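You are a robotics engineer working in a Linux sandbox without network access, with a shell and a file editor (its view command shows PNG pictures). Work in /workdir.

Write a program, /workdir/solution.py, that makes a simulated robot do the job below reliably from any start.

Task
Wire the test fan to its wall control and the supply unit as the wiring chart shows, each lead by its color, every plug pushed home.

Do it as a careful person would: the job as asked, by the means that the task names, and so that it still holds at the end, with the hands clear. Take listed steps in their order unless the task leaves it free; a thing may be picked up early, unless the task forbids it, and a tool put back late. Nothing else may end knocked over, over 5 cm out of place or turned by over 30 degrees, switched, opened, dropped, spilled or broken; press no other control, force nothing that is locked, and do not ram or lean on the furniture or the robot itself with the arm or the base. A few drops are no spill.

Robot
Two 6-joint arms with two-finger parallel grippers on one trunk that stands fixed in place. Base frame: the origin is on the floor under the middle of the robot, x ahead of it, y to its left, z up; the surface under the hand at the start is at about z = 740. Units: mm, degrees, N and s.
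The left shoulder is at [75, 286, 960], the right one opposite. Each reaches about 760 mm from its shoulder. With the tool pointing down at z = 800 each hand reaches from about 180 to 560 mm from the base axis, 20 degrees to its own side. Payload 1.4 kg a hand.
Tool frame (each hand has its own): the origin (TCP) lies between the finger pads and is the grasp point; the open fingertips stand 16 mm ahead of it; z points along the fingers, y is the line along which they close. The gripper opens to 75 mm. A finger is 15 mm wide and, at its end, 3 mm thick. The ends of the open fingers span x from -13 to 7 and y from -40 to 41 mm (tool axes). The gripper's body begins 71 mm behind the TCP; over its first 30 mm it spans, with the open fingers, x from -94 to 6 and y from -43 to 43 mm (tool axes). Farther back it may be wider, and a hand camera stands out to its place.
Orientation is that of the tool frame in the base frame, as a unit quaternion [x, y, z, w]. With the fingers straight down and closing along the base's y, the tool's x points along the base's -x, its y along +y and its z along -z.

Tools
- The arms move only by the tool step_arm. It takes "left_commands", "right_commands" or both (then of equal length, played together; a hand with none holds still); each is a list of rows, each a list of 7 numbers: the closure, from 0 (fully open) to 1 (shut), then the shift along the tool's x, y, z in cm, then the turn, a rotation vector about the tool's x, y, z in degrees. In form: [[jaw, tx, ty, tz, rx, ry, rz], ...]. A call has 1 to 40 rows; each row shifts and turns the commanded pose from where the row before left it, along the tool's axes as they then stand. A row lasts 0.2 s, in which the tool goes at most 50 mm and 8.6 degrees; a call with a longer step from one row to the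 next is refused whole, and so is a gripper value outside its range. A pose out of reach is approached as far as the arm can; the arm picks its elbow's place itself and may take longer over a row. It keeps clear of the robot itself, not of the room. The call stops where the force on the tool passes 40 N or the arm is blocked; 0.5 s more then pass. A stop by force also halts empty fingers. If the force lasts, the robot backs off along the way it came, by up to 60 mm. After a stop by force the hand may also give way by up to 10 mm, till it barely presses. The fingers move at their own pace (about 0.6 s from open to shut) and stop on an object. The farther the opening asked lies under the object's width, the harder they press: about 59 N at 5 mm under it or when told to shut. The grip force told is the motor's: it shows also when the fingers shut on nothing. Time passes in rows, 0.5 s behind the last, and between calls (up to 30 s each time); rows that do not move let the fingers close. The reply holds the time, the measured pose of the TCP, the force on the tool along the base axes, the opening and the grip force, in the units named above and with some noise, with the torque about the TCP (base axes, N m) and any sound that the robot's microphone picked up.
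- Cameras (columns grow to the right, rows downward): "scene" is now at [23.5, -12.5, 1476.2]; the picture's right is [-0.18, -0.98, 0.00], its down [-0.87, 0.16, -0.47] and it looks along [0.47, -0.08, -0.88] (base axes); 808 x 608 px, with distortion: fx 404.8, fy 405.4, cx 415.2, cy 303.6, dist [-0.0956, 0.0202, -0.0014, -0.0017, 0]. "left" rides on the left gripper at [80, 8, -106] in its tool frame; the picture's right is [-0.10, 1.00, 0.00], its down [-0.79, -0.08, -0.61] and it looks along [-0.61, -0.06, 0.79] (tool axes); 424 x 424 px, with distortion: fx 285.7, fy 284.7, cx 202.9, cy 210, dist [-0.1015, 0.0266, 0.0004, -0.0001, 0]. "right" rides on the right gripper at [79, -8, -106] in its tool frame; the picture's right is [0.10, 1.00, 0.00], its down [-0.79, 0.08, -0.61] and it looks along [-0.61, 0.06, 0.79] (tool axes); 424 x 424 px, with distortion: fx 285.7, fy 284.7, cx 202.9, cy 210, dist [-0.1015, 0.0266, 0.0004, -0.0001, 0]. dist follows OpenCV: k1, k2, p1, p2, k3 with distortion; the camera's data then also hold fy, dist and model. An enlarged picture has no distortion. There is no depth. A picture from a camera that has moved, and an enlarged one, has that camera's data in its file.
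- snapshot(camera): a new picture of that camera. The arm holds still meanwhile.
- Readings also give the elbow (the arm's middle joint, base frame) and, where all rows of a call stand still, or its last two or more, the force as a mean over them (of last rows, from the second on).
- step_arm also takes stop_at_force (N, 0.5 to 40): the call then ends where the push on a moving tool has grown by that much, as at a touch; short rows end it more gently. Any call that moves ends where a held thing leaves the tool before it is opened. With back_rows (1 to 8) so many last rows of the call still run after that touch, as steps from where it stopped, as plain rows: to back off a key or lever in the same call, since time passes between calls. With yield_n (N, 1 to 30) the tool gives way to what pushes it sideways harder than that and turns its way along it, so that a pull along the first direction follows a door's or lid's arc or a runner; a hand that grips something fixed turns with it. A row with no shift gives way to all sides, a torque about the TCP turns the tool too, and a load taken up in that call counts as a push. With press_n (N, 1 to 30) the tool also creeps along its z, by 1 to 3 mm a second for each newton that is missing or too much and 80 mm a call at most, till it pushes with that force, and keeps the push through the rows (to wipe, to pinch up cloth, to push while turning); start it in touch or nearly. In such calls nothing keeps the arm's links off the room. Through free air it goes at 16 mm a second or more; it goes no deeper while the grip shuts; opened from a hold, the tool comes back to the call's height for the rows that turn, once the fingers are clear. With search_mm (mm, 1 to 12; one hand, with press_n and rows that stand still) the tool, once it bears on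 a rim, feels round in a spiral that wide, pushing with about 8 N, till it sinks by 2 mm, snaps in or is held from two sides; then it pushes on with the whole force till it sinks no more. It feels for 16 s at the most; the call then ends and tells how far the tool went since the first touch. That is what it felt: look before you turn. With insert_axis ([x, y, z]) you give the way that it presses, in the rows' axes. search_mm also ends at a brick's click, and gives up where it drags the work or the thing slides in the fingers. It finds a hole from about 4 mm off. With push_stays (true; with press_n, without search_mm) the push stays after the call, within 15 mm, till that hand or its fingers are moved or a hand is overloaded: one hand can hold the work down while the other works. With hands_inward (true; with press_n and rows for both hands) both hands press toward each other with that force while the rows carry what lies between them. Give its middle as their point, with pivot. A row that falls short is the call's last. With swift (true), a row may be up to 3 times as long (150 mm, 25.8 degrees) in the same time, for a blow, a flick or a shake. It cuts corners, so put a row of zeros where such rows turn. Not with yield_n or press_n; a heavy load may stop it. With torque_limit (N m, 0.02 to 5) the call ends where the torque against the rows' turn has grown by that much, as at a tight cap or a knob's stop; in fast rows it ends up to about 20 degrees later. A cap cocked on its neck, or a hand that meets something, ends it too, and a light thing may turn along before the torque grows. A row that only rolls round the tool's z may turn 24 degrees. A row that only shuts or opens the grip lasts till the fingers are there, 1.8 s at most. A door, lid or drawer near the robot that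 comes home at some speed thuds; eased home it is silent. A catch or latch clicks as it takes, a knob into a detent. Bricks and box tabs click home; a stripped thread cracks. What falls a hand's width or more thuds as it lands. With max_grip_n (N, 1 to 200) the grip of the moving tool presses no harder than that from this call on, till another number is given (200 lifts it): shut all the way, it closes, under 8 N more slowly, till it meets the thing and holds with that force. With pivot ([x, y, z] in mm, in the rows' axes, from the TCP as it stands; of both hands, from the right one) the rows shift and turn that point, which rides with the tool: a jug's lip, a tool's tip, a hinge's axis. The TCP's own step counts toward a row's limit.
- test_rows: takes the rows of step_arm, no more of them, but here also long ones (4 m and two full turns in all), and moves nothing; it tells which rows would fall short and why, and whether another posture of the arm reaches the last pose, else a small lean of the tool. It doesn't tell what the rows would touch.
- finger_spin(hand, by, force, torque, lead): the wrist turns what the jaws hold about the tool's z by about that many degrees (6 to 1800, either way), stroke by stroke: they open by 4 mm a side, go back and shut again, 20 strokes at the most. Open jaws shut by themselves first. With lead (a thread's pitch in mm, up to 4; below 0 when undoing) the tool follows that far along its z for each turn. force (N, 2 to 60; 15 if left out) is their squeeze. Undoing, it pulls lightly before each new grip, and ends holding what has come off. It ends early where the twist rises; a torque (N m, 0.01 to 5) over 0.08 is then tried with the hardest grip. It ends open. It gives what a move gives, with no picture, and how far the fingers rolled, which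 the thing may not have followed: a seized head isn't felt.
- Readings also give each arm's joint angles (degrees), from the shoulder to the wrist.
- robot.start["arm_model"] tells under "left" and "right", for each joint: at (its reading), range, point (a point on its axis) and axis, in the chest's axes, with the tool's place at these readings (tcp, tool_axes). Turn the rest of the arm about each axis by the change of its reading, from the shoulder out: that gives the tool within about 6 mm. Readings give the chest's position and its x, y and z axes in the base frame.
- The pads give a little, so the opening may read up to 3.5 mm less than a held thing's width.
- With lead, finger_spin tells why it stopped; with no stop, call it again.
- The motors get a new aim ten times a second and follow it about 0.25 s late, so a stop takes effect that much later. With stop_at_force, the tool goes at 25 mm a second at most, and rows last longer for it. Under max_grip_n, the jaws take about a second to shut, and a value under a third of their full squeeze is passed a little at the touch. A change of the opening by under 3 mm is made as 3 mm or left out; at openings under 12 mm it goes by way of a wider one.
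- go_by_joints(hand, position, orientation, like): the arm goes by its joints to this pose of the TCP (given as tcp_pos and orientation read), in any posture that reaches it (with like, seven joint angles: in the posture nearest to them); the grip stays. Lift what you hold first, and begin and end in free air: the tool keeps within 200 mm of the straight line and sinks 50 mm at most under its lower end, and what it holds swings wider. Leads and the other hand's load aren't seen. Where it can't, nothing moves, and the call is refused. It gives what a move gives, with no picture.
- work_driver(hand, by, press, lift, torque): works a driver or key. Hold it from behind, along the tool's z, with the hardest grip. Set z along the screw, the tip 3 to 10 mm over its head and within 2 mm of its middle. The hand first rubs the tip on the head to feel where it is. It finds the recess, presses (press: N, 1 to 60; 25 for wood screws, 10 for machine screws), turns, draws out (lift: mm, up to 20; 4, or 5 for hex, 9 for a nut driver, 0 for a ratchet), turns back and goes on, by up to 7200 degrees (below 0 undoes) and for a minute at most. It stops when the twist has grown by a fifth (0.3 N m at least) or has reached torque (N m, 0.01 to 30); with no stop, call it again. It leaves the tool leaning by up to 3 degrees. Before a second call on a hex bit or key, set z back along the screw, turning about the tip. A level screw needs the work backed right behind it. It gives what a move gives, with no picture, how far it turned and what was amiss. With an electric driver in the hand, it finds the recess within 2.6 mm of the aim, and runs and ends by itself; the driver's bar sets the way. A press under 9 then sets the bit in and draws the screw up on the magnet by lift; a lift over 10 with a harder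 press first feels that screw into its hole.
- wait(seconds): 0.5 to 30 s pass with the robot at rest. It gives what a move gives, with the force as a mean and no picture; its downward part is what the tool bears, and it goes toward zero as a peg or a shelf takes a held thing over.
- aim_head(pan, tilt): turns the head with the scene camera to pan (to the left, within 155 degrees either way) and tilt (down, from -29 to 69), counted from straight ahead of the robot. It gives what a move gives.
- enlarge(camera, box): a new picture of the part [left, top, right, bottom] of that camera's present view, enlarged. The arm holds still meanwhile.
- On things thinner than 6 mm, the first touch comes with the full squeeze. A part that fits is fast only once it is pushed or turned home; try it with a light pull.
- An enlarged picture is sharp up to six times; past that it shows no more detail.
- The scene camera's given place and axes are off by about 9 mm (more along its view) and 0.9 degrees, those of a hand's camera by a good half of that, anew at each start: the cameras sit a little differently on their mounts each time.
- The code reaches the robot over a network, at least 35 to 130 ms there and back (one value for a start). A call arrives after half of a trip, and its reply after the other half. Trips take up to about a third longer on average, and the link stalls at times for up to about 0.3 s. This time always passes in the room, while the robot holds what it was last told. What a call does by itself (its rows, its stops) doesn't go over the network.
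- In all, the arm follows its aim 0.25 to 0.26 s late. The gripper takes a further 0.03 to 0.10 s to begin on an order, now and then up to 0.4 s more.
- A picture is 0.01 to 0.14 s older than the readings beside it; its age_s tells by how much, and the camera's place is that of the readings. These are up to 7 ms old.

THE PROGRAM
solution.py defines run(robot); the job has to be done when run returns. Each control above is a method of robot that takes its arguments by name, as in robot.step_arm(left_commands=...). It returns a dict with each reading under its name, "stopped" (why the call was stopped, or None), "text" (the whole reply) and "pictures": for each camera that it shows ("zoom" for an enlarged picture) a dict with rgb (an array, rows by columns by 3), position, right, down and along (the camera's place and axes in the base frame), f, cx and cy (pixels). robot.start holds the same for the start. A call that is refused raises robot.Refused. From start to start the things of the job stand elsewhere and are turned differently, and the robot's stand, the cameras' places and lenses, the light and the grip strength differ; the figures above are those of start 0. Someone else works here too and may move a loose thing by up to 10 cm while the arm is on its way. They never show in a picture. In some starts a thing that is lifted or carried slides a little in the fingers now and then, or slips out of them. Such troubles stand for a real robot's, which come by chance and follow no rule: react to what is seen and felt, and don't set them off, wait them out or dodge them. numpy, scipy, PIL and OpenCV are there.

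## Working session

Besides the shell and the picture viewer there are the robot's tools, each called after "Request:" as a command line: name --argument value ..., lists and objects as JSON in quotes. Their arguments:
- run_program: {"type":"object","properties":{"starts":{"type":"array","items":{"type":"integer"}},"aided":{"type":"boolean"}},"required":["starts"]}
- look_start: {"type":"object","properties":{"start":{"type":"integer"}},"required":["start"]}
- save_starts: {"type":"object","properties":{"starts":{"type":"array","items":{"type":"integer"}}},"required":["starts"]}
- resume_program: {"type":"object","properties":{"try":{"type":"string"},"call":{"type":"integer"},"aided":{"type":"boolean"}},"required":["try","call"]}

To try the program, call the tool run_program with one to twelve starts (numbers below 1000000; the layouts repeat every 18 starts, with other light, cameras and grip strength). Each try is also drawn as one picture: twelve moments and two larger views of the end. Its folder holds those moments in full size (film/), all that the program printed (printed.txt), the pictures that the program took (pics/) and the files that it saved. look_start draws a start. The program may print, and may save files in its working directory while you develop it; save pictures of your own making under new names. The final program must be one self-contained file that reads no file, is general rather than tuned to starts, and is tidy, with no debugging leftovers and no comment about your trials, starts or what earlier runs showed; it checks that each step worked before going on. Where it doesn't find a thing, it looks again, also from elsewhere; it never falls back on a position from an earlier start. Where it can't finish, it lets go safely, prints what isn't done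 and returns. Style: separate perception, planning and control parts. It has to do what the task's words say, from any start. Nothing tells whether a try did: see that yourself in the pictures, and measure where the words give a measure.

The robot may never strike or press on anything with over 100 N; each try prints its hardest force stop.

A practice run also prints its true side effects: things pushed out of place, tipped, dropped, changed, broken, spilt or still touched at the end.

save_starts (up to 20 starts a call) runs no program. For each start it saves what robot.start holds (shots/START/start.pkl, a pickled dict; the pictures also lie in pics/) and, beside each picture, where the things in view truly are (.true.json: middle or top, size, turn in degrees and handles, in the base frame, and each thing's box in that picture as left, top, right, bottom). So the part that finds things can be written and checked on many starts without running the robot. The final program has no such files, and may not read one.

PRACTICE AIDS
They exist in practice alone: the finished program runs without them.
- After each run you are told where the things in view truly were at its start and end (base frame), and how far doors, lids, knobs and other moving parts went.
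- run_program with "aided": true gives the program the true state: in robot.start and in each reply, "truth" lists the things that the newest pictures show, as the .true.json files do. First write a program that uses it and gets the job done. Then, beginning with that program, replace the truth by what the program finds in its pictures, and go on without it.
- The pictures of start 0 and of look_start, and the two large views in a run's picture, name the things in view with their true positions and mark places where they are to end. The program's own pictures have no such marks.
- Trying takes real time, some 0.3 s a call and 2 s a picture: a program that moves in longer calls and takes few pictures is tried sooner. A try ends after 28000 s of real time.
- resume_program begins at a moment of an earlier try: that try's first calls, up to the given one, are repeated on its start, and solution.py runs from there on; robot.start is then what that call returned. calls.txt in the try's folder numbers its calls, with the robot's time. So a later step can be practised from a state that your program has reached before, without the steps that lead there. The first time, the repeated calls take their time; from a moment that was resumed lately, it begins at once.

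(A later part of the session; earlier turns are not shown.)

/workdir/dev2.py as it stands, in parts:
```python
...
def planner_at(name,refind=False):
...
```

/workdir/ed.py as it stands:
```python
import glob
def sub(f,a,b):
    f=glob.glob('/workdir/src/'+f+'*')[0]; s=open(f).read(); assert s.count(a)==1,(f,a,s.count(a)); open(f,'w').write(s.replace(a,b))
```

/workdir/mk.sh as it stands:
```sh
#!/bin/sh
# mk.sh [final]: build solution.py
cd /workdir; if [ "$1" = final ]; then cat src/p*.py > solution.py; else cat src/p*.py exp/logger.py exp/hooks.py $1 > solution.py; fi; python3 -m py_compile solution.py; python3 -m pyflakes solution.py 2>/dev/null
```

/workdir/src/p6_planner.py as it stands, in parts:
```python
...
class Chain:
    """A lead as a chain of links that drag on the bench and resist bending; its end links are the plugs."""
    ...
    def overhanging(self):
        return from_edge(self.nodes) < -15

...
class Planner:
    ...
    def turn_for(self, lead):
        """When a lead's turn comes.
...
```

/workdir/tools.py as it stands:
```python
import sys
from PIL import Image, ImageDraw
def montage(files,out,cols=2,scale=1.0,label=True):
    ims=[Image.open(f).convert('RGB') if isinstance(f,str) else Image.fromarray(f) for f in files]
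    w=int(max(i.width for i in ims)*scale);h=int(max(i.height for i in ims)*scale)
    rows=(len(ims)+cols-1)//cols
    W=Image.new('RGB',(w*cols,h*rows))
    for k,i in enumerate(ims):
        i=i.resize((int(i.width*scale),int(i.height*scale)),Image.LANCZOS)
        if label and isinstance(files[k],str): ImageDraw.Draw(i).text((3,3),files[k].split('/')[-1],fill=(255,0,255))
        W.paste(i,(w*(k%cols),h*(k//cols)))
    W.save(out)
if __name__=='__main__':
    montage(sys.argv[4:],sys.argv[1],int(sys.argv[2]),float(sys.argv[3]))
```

```bash
cd /workdir && python3 exp/v_plan.py 017_55:0 015_1:1 017_55:1 017_55:7; cat exp/t_plan.py
```

```text
017_55:0 1.0s ['Relay right red at [-188. -201.] op 17 lean [0. 0.] by [  78. -115.] yaw -125', 'Relay right red at [-188. -201.] op 17 lean [0. 0.] by [  75. -117.] yaw -50']
015_1:1 1.0s ['Relay right red at [-235. -226.] op 17 lean [ 0. 12.] by [ 83. -38.] yaw 125', 'Relay right red at [-235. -226.] op 17 lean [ 0. 12.] by [132. -40.] yaw 100']
017_55:1 0.8s ['Relay right black at [ -53. -497.] op 17 lean [0. 0.] by [-23. -80.] yaw -25', 'Relay right black at [ -53. -497.] op 17 lean [0. 0.] by [  2. -80.] yaw -25']
017_55:7 0.2s ['Relay left red at [-222. -231.] op 17 lean [0. 0.] by [102.  37.] yaw 50', 'Relay right red at [-222. -231.] op 17 lean [ 0. 12.] by [102.  37.] yaw 50']
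# plays the whole job offline on the chain model
exec(open('/workdir/dev2.py').read())
E=pickle.load(open('/workdir/exp/ends013.pkl','rb'))
def relead(l,nodes,sockets):
    a=arc_lengths(nodes[1:-1]); cord=np.column_stack([np.interp(np.arange(0,a[-1],4),a,x) for x in nodes[1:-1].T])
    return Lead(l.colour,cord,tuple(Chain.plug(nodes,e) if sockets[e] is None and nodes[-e,0]>-270 else None for e in(0,1)),sockets)
for n in map(int,sys.argv[1:]) if sys.argv[1:] else E:
    b,Ls=E[n]; st=pickle.load(open(f'/workdir/shots/{n}/start.pkl','rb')); ib=inverse(b); b=inverse(level_pose((*ib[:2,3],740),heading(ib[:3,0])))
    arms={h:Calibration(Kinematics(st,h)) for h in HANDS}
    for a in arms.values(): a.base=b
    leads=[Lead(*l) for l in Ls]; gaps={}; tried=Counter(); t=time.time(); print('==',n); line=''
    for step in range(24):
        if len(gaps)==10: break
        P=Planner(Room(gaps),arms,WIRING,leads,gaps,tried,[]); A=next((a for a in P.actions() if P.whole_route(a)),None)
        if A is None: print('STUCK'); break
        i=[l.colour for l in leads].index(A.colour); l=leads[i]; c=Chain(l); tried[A.colour]+=1
        if isinstance(A,Relay):
            tried[Relay,A.colour]+=1; link=length((c.nodes[1:]+c.nodes[:-1])/2-A.taken[:3,3]).argmin(); M=A.laid@inverse(A.taken); piv=c.middle(link)
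            leads[i]=relead(l,c.dragged(link,(moved(M,piv)-piv)[None],turn_of(M)[2:]*.8)[0],l.sockets); print('  ',line,describe(A)[6:],'link',link,len(c.nodes)-2); line=''
        else:
            e=int(A.plug is l.plugs[1]); link=e*(len(c.nodes)-2); nodes=c.dragged(link,((SOCKETS[A.socket]+PLUG_TAIL/2-c.middle(link))*(1,1,0))[None],-heading(A.plug[None,:3,0]))[0]
            leads[i]=relead(l,nodes[::-1] if e else nodes,(A.socket,l.sockets[0])); gaps[A.socket]=0; line+='%s%d '%(A.hand[0],A.socket)
    print('  ',line,'%.0fs'%(time.time()-t))
```

View /workdir/pics/m.png

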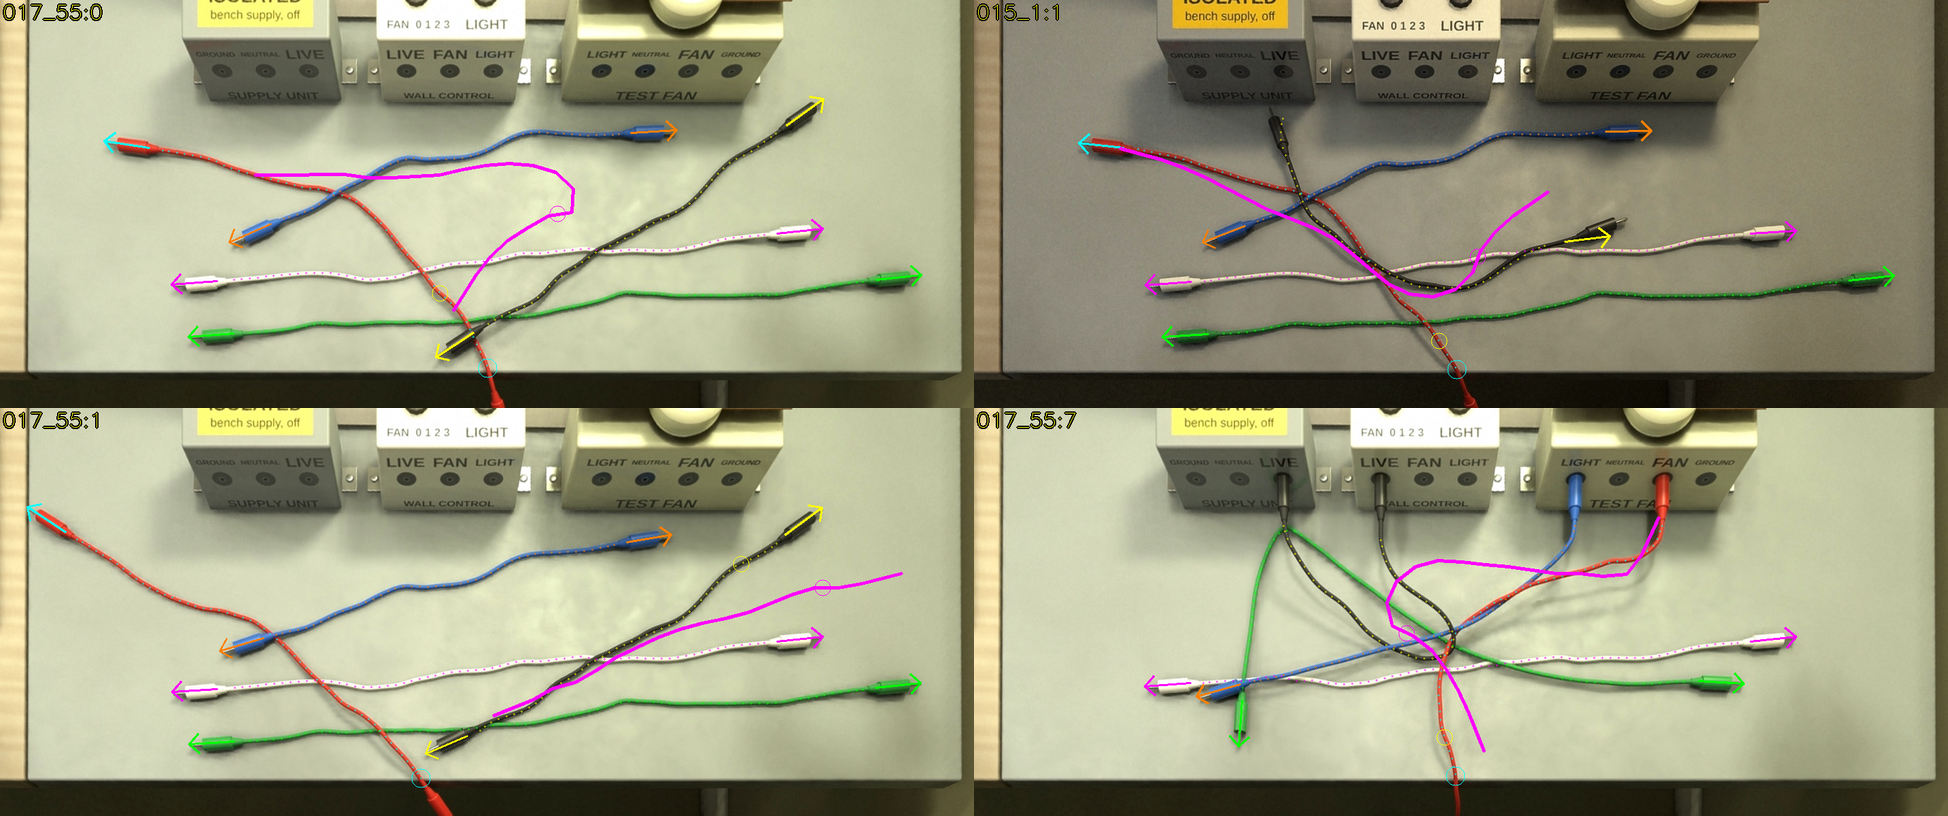

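```bash
cd /workdir && cat > /tmp/a.py <<'E'
exec(open('/workdir/dev2.py').read())
for name in ['017_55:0','015_1:0','016_1:0','017_37:0']:
    P,v=planner_at(name,True)
    for l in P.leads:
        c=Chain(l); print(name,l.colour,P.turn_for(l),c.nodes[[0,1,-2,-1],:2].round().tolist(),c.overhanging.sum())
E
python3 /tmp/a.py; grep -n "def turn_for" -A14 src/p6*
```

```text
017_55:0 red -1 [[-42.0, 110.0], [-49.0, 70.0], [-273.0, -254.0], [-310.0, -271.0]] 1
017_55:0 green 4 [[-172.0, -656.0], [-177.0, -615.0], [-227.0, -13.0], [-230.0, 28.0]] 0
017_55:0 blue 0 [[-132.0, -11.0], [-115.0, -48.0], [-33.0, -376.0], [-31.0, -417.0]] 0
017_55:0 white 3 [[-127.0, -559.0], [-131.0, -518.0], [-175.0, 3.0], [-178.0, 44.0]] 0
017_55:0 black 1 [[-8.0, -563.0], [-32.0, -530.0], [-219.0, -247.0], [-242.0, -212.0]] 0
015_1:0 red -1 [[-42.0, 110.0], [-49.0, 70.0], [-274.0, -254.0], [-312.0, -270.0]] 1
015_1:0 green 4 [[-230.0, 27.0], [-227.0, -14.0], [-177.0, -616.0], [-173.0, -656.0]] 0
015_1:0 blue 0 [[-132.0, -12.0], [-116.0, -49.0], [-32.0, -376.0], [-32.0, -417.0]] 0
015_1:0 white 3 [[-179.0, 43.0], [-176.0, 3.0], [-131.0, -518.0], [-129.0, -559.0]] 0
015_1:0 black 1 [[-8.0, -564.0], [-31.0, -530.0], [-219.0, -246.0], [-241.0, -212.0]] 0
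016_1:0 red -1 [[-42.0, 110.0], [-49.0, 69.0], [-274.0, -254.0], [-311.0, -271.0]] 1
016_1:0 green 4 [[-230.0, 27.0], [-227.0, -14.0], [-176.0, -616.0], [-172.0, -656.0]] 0
016_1:0 blue 0 [[-133.0, -11.0], [-116.0, -49.0], [-32.0, -376.0], [-31.0, -417.0]] 0
016_1:0 white 3 [[-179.0, 43.0], [-176.0, 2.0], [-130.0, -518.0], [-128.0, -559.0]] 0
016_1:0 black 1 [[-9.0, -563.0], [-32.0, -529.0], [-219.0, -246.0], [-242.0, -212.0]] 0
017_37:0 red -1 [[-43.0, 110.0], [-47.0, 69.0], [-274.0, -254.0], [-312.0, -270.0]] 1
017_37:0 green 4 [[-173.0, -655.0], [-176.0, -614.0], [-227.0, -13.0], [-230.0, 28.0]] 0
017_37:0 blue 0 [[-31.0, -417.0], [-31.0, -376.0], [-117.0, -49.0], [-133.0, -11.0]] 0
017_37:0 white 3 [[-127.0, -558.0], [-131.0, -518.0], [-176.0, 4.0], [-179.0, 45.0]] 0
017_37:0 black 1 [[-8.0, -563.0], [-32.0, -530.0], [-219.0, -247.0], [-241.0, -212.0]] 0
332:    def turn_for(self, lead):
333-        """When a lead's turn comes.
334-
335-        One that hangs off the bench is early, but after any that it could tip off. The short leads go in before
336-        the long ones, whose cords would lie across their plugs. A lead that has given trouble waits for a while.
337-        """
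338-        chain = Chain(lead)
339-        brinks = np.concatenate([other.nodes[other.overhanging] for other in map(Chain, self.leads)])
340-        at_risk = len(lead.loose) == 2 and np.any(length(brinks[:, None] - chain.nodes[[0, -1]]) < 80)
341-        rank = -1 if chain.overhanging.any() else -2 if at_risk else COLOURS.index(lead.colour)
342-        return rank + over(self.tried[lead.colour], 5)
343-
344-    def actions(self):
345-        """All sensible actions, best first."""
346-        for socket, gap in self.gaps.items():
```

```bash
cd /workdir && python3 - <<'E'
from ed import sub
sub('p6','chain.nodes[[0, -1]]) < 80)','chain.nodes[[0, -1]]) < 115)')
E
python3 exp/v_plan.py 017_55:0 015_1:0 015_1:1 015_1:2 015_1:3 015_1:4; python3 sm.py 015 1 | cut -c1-1500;  python3 sm.py 017 37 | cut -c1-1500
```

```text
017_55:0 0.8s ['Relay right black at [ -54. -498.] op 17 lean [0. 0.] by [-23. -79.] yaw -25', 'Relay right black at [ -40. -518.] op 17 lean [0. 6.] by [-24. -79.] yaw -25']
015_1:0 0.8s ['Relay right black at [ -53. -498.] op 17 lean [0. 0.] by [-23. -79.] yaw -25', 'Relay right black at [ -40. -518.] op 17 lean [0. 6.] by [-24. -79.] yaw -25']
015_1:1 0.9s ['Relay right red at [-235. -226.] op 17 lean [ 0. 12.] by [ 83. -38.] yaw 125', 'Relay right red at [-235. -226.] op 17 lean [ 0. 12.] by [132. -40.] yaw 100']
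015_1:2 0.8s ['Relay right red at [-235. -225.] op 17 lean [0. 6.] by [ 83. -39.] yaw 125', 'Relay right red at [-235. -225.] op 17 lean [0. 6.] by [103. -42.] yaw 50']
015_1:3 0.9s ['Relay right red at [-235. -226.] op 17 lean [ 0. 12.] by [ 83. -38.] yaw 125', 'Relay right red at [-235. -226.] op 17 lean [ 0. 12.] by [132. -40.] yaw 100']
015_1:4 0.8s ['Relay left red at [-255. -238.] op 17 lean [ 0. 12.] by [102. -42.] yaw 25', 'Relay left red at [-255. -238.] op 17 lean [ 0. 12.] by [ 77. -42.] yaw 25']
## 015_start1 | 0/30 [red:403p?]r2 <right force on the tool passed its limit at 40 N (the readin> NOT 9.6 | 1/120 [red:403p?{2: 4.4}]Hr2 <no plug shows between the fingers> | 2/140 [red:403p?{2: 4.4}]Hr2 <no plug shows between the fingers> | 3/159 [red:403p?{2: 4.4}]Hr2 <no plug shows between the fingers> | 4/180 [red:403p?{2: 4.4}]Hr2 <no plug shows between the fingers> | 5/201 [red:403p?{2: 4.4}]r3 22N ok | 6/270 [red:403p?{2: 4.4}]~l-blue | 7/302 [red:423??{2: 4.4}]l6 22N ok | 8/385 [red:423??{2: 4.4}]r5 22N ok | 9/455 [red:411??{2: 4.4}]r1 <UNSEEN> | 10/469 [red:411??{2: 4.4}]~r-red <UNSEEN> | 11/482 [no-red{2: 4.4}]r7 <UNSEEN> | 12/494 [red:423??{2: 4.4}]~r-red <UNSEEN> | 13/507 [red:423??{2: 4.4}]~r-red <UNSEEN> | 14/520 [red:423??{2: 4.4}]r1 18N ok | 15/591 [red:423??{2: 4.4}]~r-red <UNSEEN> | 16/604 [red:423??{2: 4.4}]~r-red <UNSEEN> <While withdrawing: the right out of reach> <While withdrawing: the right out of reach> <While withdrawing: the right out of reach> <Giving up: the right arm can't be drawn back>
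## 017_start37 | 0/31 [red:406p?]~l-red | 1/63 [red:418p?]~l-red | 2/95 [red:358p?]~l-red | 3/127 [red:326p?]l8 22N ok | 4/197 [red:282S?]r3 20N 22N ok | 5/258 [red:282S?]r2 22N ok | 6/326 [red:351S?]~l-blue | 7/359 [red:351S?]r5 12N 17N ok | 8/431 [red:351S?]l6 18N 22N ok | 9/499 [red:384S?]~r-red <fingertips don't meet the bench> | 10/535 r4 22N ok | 11/610 r1 12N 17N ok | 12/667 r7 <pin isn't in the hole> <right force on the tool passed its limit at 40 N (the readin> NOT 9.0 | 13/784 [{7: 0.5}]Hl7 9N 14N ok | 14/812 r0 12N 17N ok | 15/869 r9 12N 17N ok <All ten plugs are home>
```

View /workdir/pics/m.png

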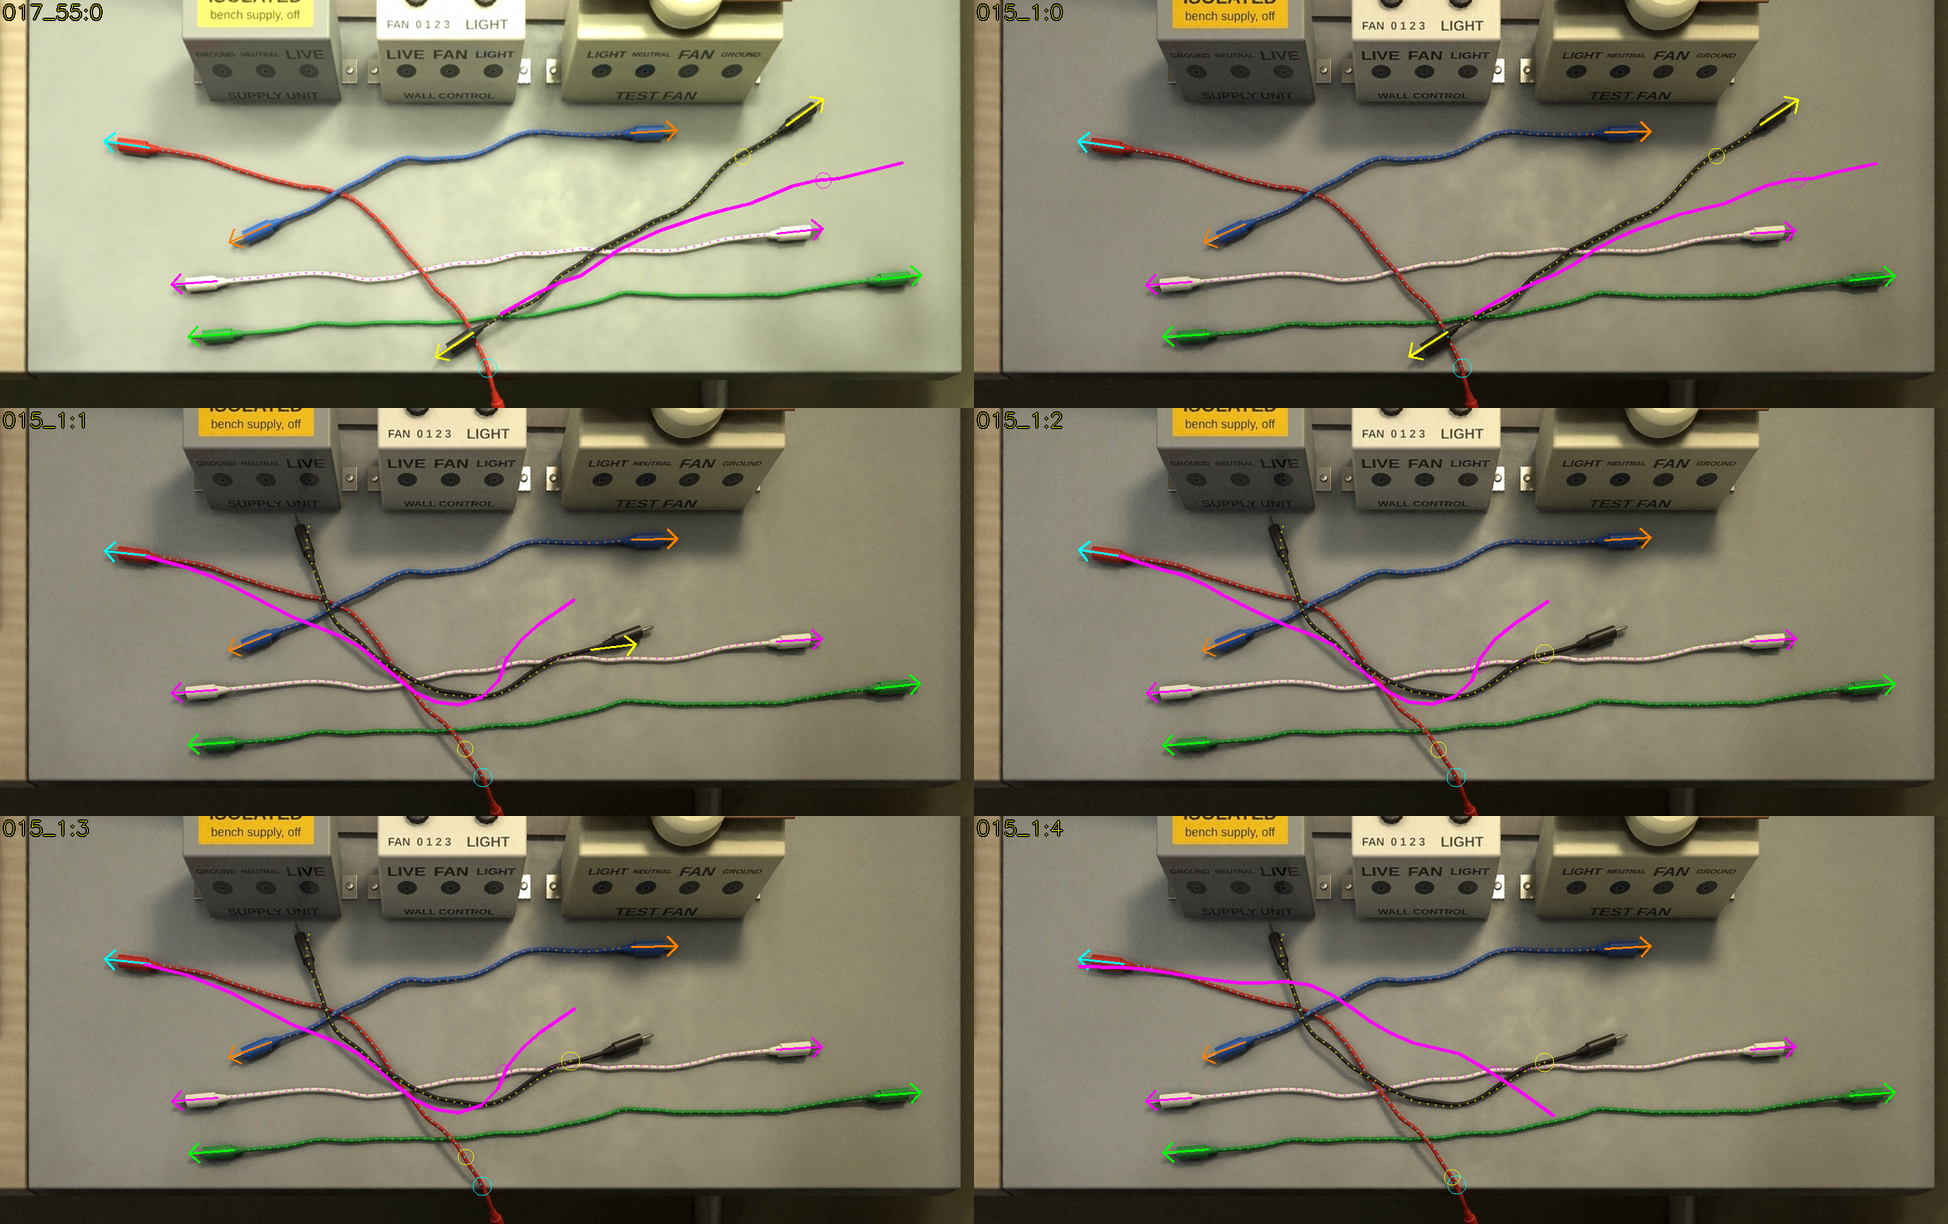

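```bash
cd /workdir; timeout 550 python3 exp/t_plan.py | cut -c1-150; ./mk.sh exp/short.py; cat exp/hooks.py exp/short.py
```

```text
== 0
    left blue at [-61.  10.] op 24 lean [0. 0.] by [ 31. 119.] yaw -25 link 16 16
   l6 r5 r2 r3 l8 r4 r1 r7 r0 r9  2s
== 1
    right black at [ -46. -510.] op 17 lean [0. 0.] by [-23. -79.] yaw -25 link 1 15
   r2  right red at [-193. -207.] op 17 lean [0. 0.] by [  73. -115.] yaw -50 link 14 19
    left blue at [-131.  -18.] op 24 lean [0. 0.] by [-18.  82.] yaw -25 link 0 16
   l6 r5 l3  left red at [-241. -282.] op 24 lean [ 0. -8.] by [109. 128.] yaw -50 link 19 19
   r8  left red at [ -83. -109.] op 24 lean [-15.   0.] by [-50. -40.] yaw -0 link 18 18
   r4 r7 r1 r0 r9  5s
== 2
    left blue at [-17.  95.] op 24 lean [0. 0.] by [-50.   0.] yaw -0 link 0 16
    left blue at [ -13. -283.] op 24 lean [-14.  24.] by [-75. -80.] yaw -0 link 15 15
   l6 l5 r2 l3  right red at [ -28. -392.] op 24 lean [-27. -24.] by [-75.  80.] yaw -0 link 0 19
   l8  left red at [-100.    6.] op 24 lean [0. 0.] by [  6. -41.] yaw -25 link 19 19
   r4 r1 l7 r9 l0  4s
== 3
    left blue at [-68.  -3.] op 24 lean [0. 0.] by [-75. 160.] yaw -0 link 15 15
   l6  left blue at [-107.   -1.] op 24 lean [0. 0.] by [ 56. -41.] yaw -25 link 15 15
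   l5 r2  right black at [ -47. -430.] op 24 lean [ 0. -8.] by [-40.  86.] yaw 50 link 15 15
   r3 l8  left red at [-135.  -12.] op 24 lean [0. 0.] by [  6. -42.] yaw -25 link 19 19
   r4 l7 l1 r9 l0  3s
== 4
    right blue at [ -27. -274.] op 17 lean [  0. -12.] by [-97. -37.] yaw 50 link 12 16
   r6 r5  right black at [-101. -548.] op 24 lean [0. 0.] by [ 56. -40.] yaw 25 link 16 16
    right black at [ -28. -202.] op 24 lean [-29. -16.] by [-50.   0.] yaw -0 link 0 15
   r3  right black at [ -64. -463.] op 17 lean [0. 0.] by [-52.  39.] yaw 25 link 14 15
   r2  right red at [-158. -447.] op 17 lean [0. 0.] by [52.  1.] yaw 25 link 18 19
   r4 r8  right white at [-174. -372.] op 17 lean [0. 0.] by [ 53. -38.] yaw 50 link 21 23
   r1 r7 r0  right green at [-144. -588.] op 24 lean [0. 0.] by [52.  0.] yaw 25 link 26 26
   r9  7s
== 6
   l6  left blue at [-46. -31.] op 17 lean [0. 6.] by [-23. -41.] yaw -25 link 15 16
   l5  left black at [ -16. -112.] op 24 lean [ 0. 24.] by [-50. -40.] yaw -0 link 16 16
   r2  right black at [ -76. -431.] op 24 lean [0. 0.] by [-20.  41.] yaw 25 link 15 15
   l3  right red at [ -91. -367.] op 17 lean [-15.   6.] by [-48.   2.] yaw -25 link 5 19
   l8 r4  right white at [ -19. -523.] op 24 lean [0. 8.] by [-100.   40.] yaw -0 link 0 23
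   l7 l1 r9  left green at [-203.   32.] op 24 lean [0. 0.] by [52. -0.] yaw -25 link 26 26
   l0  6s
== 9
    right blue at [ -46. -244.] op 17 lean [ 0. -6.] by [-103.   79.] yaw -25 link 10 16
   r6 r5 r2  right black at [ -41. -385.] op 17 lean [ 0. 12.] by [-50.   0.] yaw -0 link 14 15
   r3  left red at [-71. 122.] op 24 lean [0. 0.] by [32. 40.] yaw -25 link 19 19
    right red at [ -35. -145.] op 17 lean [-15. -12.] by [-125.  -40.] yaw -0 link 7 19
   l4  right red at [ -42. -280.] op 24 lean [-27. -24.] by [ -75. -121.] yaw -25 link 18 18
   r8 r1 r7 r0 r9  5s
== 11
    left blue at [ -46. -128.] op 17 lean [ 0. 12.] by [-23. 120.] yaw -25 link 1 15
    left blue at [-64.  20.] op 24 lean [0. 0.] by [  0. 120.] yaw -0 link 0 15
   l6 l5  right black at [ -28. -481.] op 24 lean [ 0. 16.] by [-25. -80.] yaw -0 link 0 16
    left black at [ -78. -171.] op 24 lean [0. 0.] by [-80.  -2.] yaw 25 link 15 15
   r2 l3 l8 l4 l7 l1 l0  right green at [-127. -556.] op 24 lean [0. 0.] by [-50.  40.] yaw -0 link 26 26
   l9  6s
== 12
   r5  right blue at [ -21. -538.] op 24 lean [0. 0.] by [-100.   40.] yaw -0 link 15 15
   r6  right black at [ -29. -385.] op 24 lean [-29. -16.] by [-100.  -80.] yaw -0 link 0 15
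    left black at [-20. -79.] op 24 lean [ 0. 24.] by [-50.  40.] yaw -0 link 15 15
   r2 l3 l8 r4 l1 l7 r9 r0  3s
== 13
   l6  left blue at [-21. -17.] op 24 lean [ 0. 24.] by [-20. -43.] yaw -25 link 15 15
   r5 l3 l2 l4 l8 l7 l1 l0 l9  2s
== 15
    left blue at [  9. 109.] op 24 lean [0. 0.] by [-25.  40.] yaw -0 link 0 16
    right blue at [ -36. -244.] op 24 lean [  0. -16.] by [-106.    2.] yaw -25 link 15 15
   l6 r5 r3 r2  right red at [ -35. -452.] op 24 lean [ 0. 16.] by [-50. -80.] yaw -0 link 0 19
   r8  left red at [ -94. -128.] op 17 lean [0. 0.] by [-77. -41.] yaw 25 link 15 19
   r4 l7 r1 l0 r9  5s
== 16
    left blue at [ -59. -118.] op 17 lean [0. 0.] by [-75. 120.] yaw -0 link 8 16
   l6 l5  right black at [  -5. -518.] op 17 lean [ 0. 12.] by [-52. -41.] yaw 25 link 15 16
    left black at [ -99. -214.] op 24 lean [0. 0.] by [ 30. 120.] yaw -25 link 0 15
   r2  left black at [ -73. -373.] op 17 lean [-29.  12.] by [-121.   39.] yaw -50 link 14 15
   l3 r8 r4 r1 r7 r9  left green at [-226.   57.] op 24 lean [0. 0.] by [52. -0.] yaw -25 link 26 26
   l0  5s

# ---- dev hooks (not part of the final program)
def _describe(a):
    n=type(a).__name__
    if n=='Relay': return '%s %s %s at %s op %d lean %s by %s yaw %.0f'%(n,a.hand,a.colour,a.taken[:2,3].round(),a.opening,np.degrees(np.arcsin(a.taken[2,:2])).round(),(a.laid-a.taken)[:2,3].round(),turn_of(a.laid@inverse(a.taken))[2])
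    return '%s %s %s ->%d roll %d'%(n,a.hand,a.colour,a.socket,a.roll)+(' from %s %.0f'%(a.plug[:2,3].round(),heading(a.plug[:3,0])) if n=='PlugIn' else ' gap %.1f'%a.gap)
_L=[None]
def _n():
    L=_L[0]; return len(L.log) if isinstance(L,Logged) else L.i
def _wrap(owner,name,after=None,before=None):
    f=owner[name] if isinstance(owner,dict) else getattr(owner,name)
    def g(*a,**k):
        if before: before(*a,**k)
        r=f(*a,**k)
        if after: after(r,*a,**k)
        return r
    owner.__setitem__(name,g) if isinstance(owner,dict) else setattr(owner,name,g)
_wrap(Job,'do',before=lambda j,a:print('== %d t%.0f'%(_n(),j.link.reading['clock']),_describe(a)),after=lambda r,j,a:isinstance(_L[0],Logged) and _L[0].save())
_wrap(Job,'survey',after=lambda r,j:print('-- %d survey'%_n(),' '.join('%s:%d%s'%(l.colour,arc_lengths(l.cord)[-1],''.join('S' if l.sockets[e] is not None else 'p' if l.plugs[e] is not None else '?' for e in(0,1))) for l in j.leads),{k:round(float(g),1) for k,g in j.gaps.items() if g}))
_wrap(Job,'leave_plug',before=lambda j,arm,a,i:print('   LEFT',a.socket,'snapped' if i.snapped else 'NOT snapped %.1f'%i.tip[0]))
def _lb(c,reading,pose,spread,lasting=True):
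    if lasting: e=c.true_pose(reading); print('   %d learn'%_n(),spread[0],(pose-e)[:3,3].round(1),turn_of(pose@inverse(e)).round(1))
_wrap(Calibration,'learn',before=_lb)
_wrap(Insertion,'watch',after=lambda r,s:print('    %d d %.1f'%(_n(),s.tip[0]),s.spot[1:].round(1),'rear',s.on_axis(-24)[1:].round(1),'lag %.0f'%s.arm.lag[0]))
_wrap(Insertion,'push',after=lambda r,s,tip,force:print('     F',force.round(1),'SNAP' if s.snapped else ''))
_wrap(globals(),'plug_in_hand',after=lambda r,*a,**k:print('   %d in hand'%_n(),off_grasp(r).round(1),turn_of(PLUG_GRASP@r).round(1)))
_wrap(globals(),'sight_plug',after=lambda r,v,f,c,e,*a:print('   %d sight'%_n(),None if r is None else ((body_middle(r)-body_middle(e)).round(1),turn_of(r@inverse(e)).round(0))))
_wrap(globals(),'sight_leads',after=lambda r,*a:print('   %d sight_leads'%_n(),r))
_wrap(globals(),'touch_down',after=lambda r,arm,h:print('   %d touch z %.1f lag %.1f'%(_n(),arm.pose[2,3],arm.lag[2])))
_wrap(Arm,'open_to',after=lambda r,arm,o:o==0 and print('   width',arm.opening))
_run=run
def run(robot):
    L=_L[0]=robot if type(robot).__name__=='Replay' else Logged(robot)
    try: _run(L)
    except Exception: _tb.print_exc()
    if L is not robot: L.save(); print(' \n'*3000)
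_S=[]
_wrap(globals(),'find_leads',after=lambda r,v,*a:_S.append(dict(n=_n(),jpg=cv2.imencode('.jpg',v.rgb)[1],cam=dict(f=v.focus[0],cx=v.centre[0],cy=v.centre[1],position=v.pose[:3,3],right=-Y,down=-X,along=-Z),leads=[(l.colour,l.cord,l.plugs,l.sockets) for l in r])))
def _keep(r,j):
    _S[-1].update(action=None if r is None else (type(r).__name__,dict(vars(r))),base=j.arms['right'].calibration.base,gaps=dict(j.gaps),steady={h:a.calibration.steady.copy() for h,a in j.arms.items()})
_wrap(Job,'next_action',after=_keep)
_wrap(Job,'survey',after=lambda r,j:_pickle.dump(_S,open(getattr(_L[0],'__dict__',{}).get('d','.')+'/surveys.pkl','wb')))
_C=[]; _K=[0]
_wrap(Link,'picture',after=lambda *a:_K.__setitem__(0,_K[0]+1))
def _case(name):
    def f(r,v,free,*a):
        if isinstance(v,list): a=(free,*a); v,free=v[-1]
        if r is None and 'sockets' in name: print('   %d %s None'%(_n(),name))
        a=[[(l.colour,l.cord,l.plugs,l.sockets) for l in x] if isinstance(x,list) and x and isinstance(x[0],Lead) else x for x in a]
        _C.append(dict(name=name,n=_n(),k=_K[0]-1,pose=v.pose.copy(),free=cv2.imencode('.png',np.uint8(free*255))[1],args=a,result=r,action=_S[-1].get('action') if _S else None))
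    _wrap(globals(),name,after=f)
for _x in('sight_plug','sight_leads','fit_plug_in_hand','find_sockets','track_sockets'): _case(_x)
def _dump(*a):
    d=getattr(_L[0],'__dict__',{}).get('d','.'); _pickle.dump(_C,open(d+'/cases.pkl','wb'))
    if d=='.': _pickle.dump(_S,open('surveys.pkl','wb'))
_wrap(Job,'do',after=_dump)

_G={}
_wrap(globals(),'socket_gap',after=lambda r,v,s:_G.__setitem__(s,r))
_wrap(Job,'check_sockets',after=lambda r,j:print('   gaps',' '.join('-' if g is None else '%.1f'%g for g in _G.values())))
Job.MOST_ACTIONS=34
```

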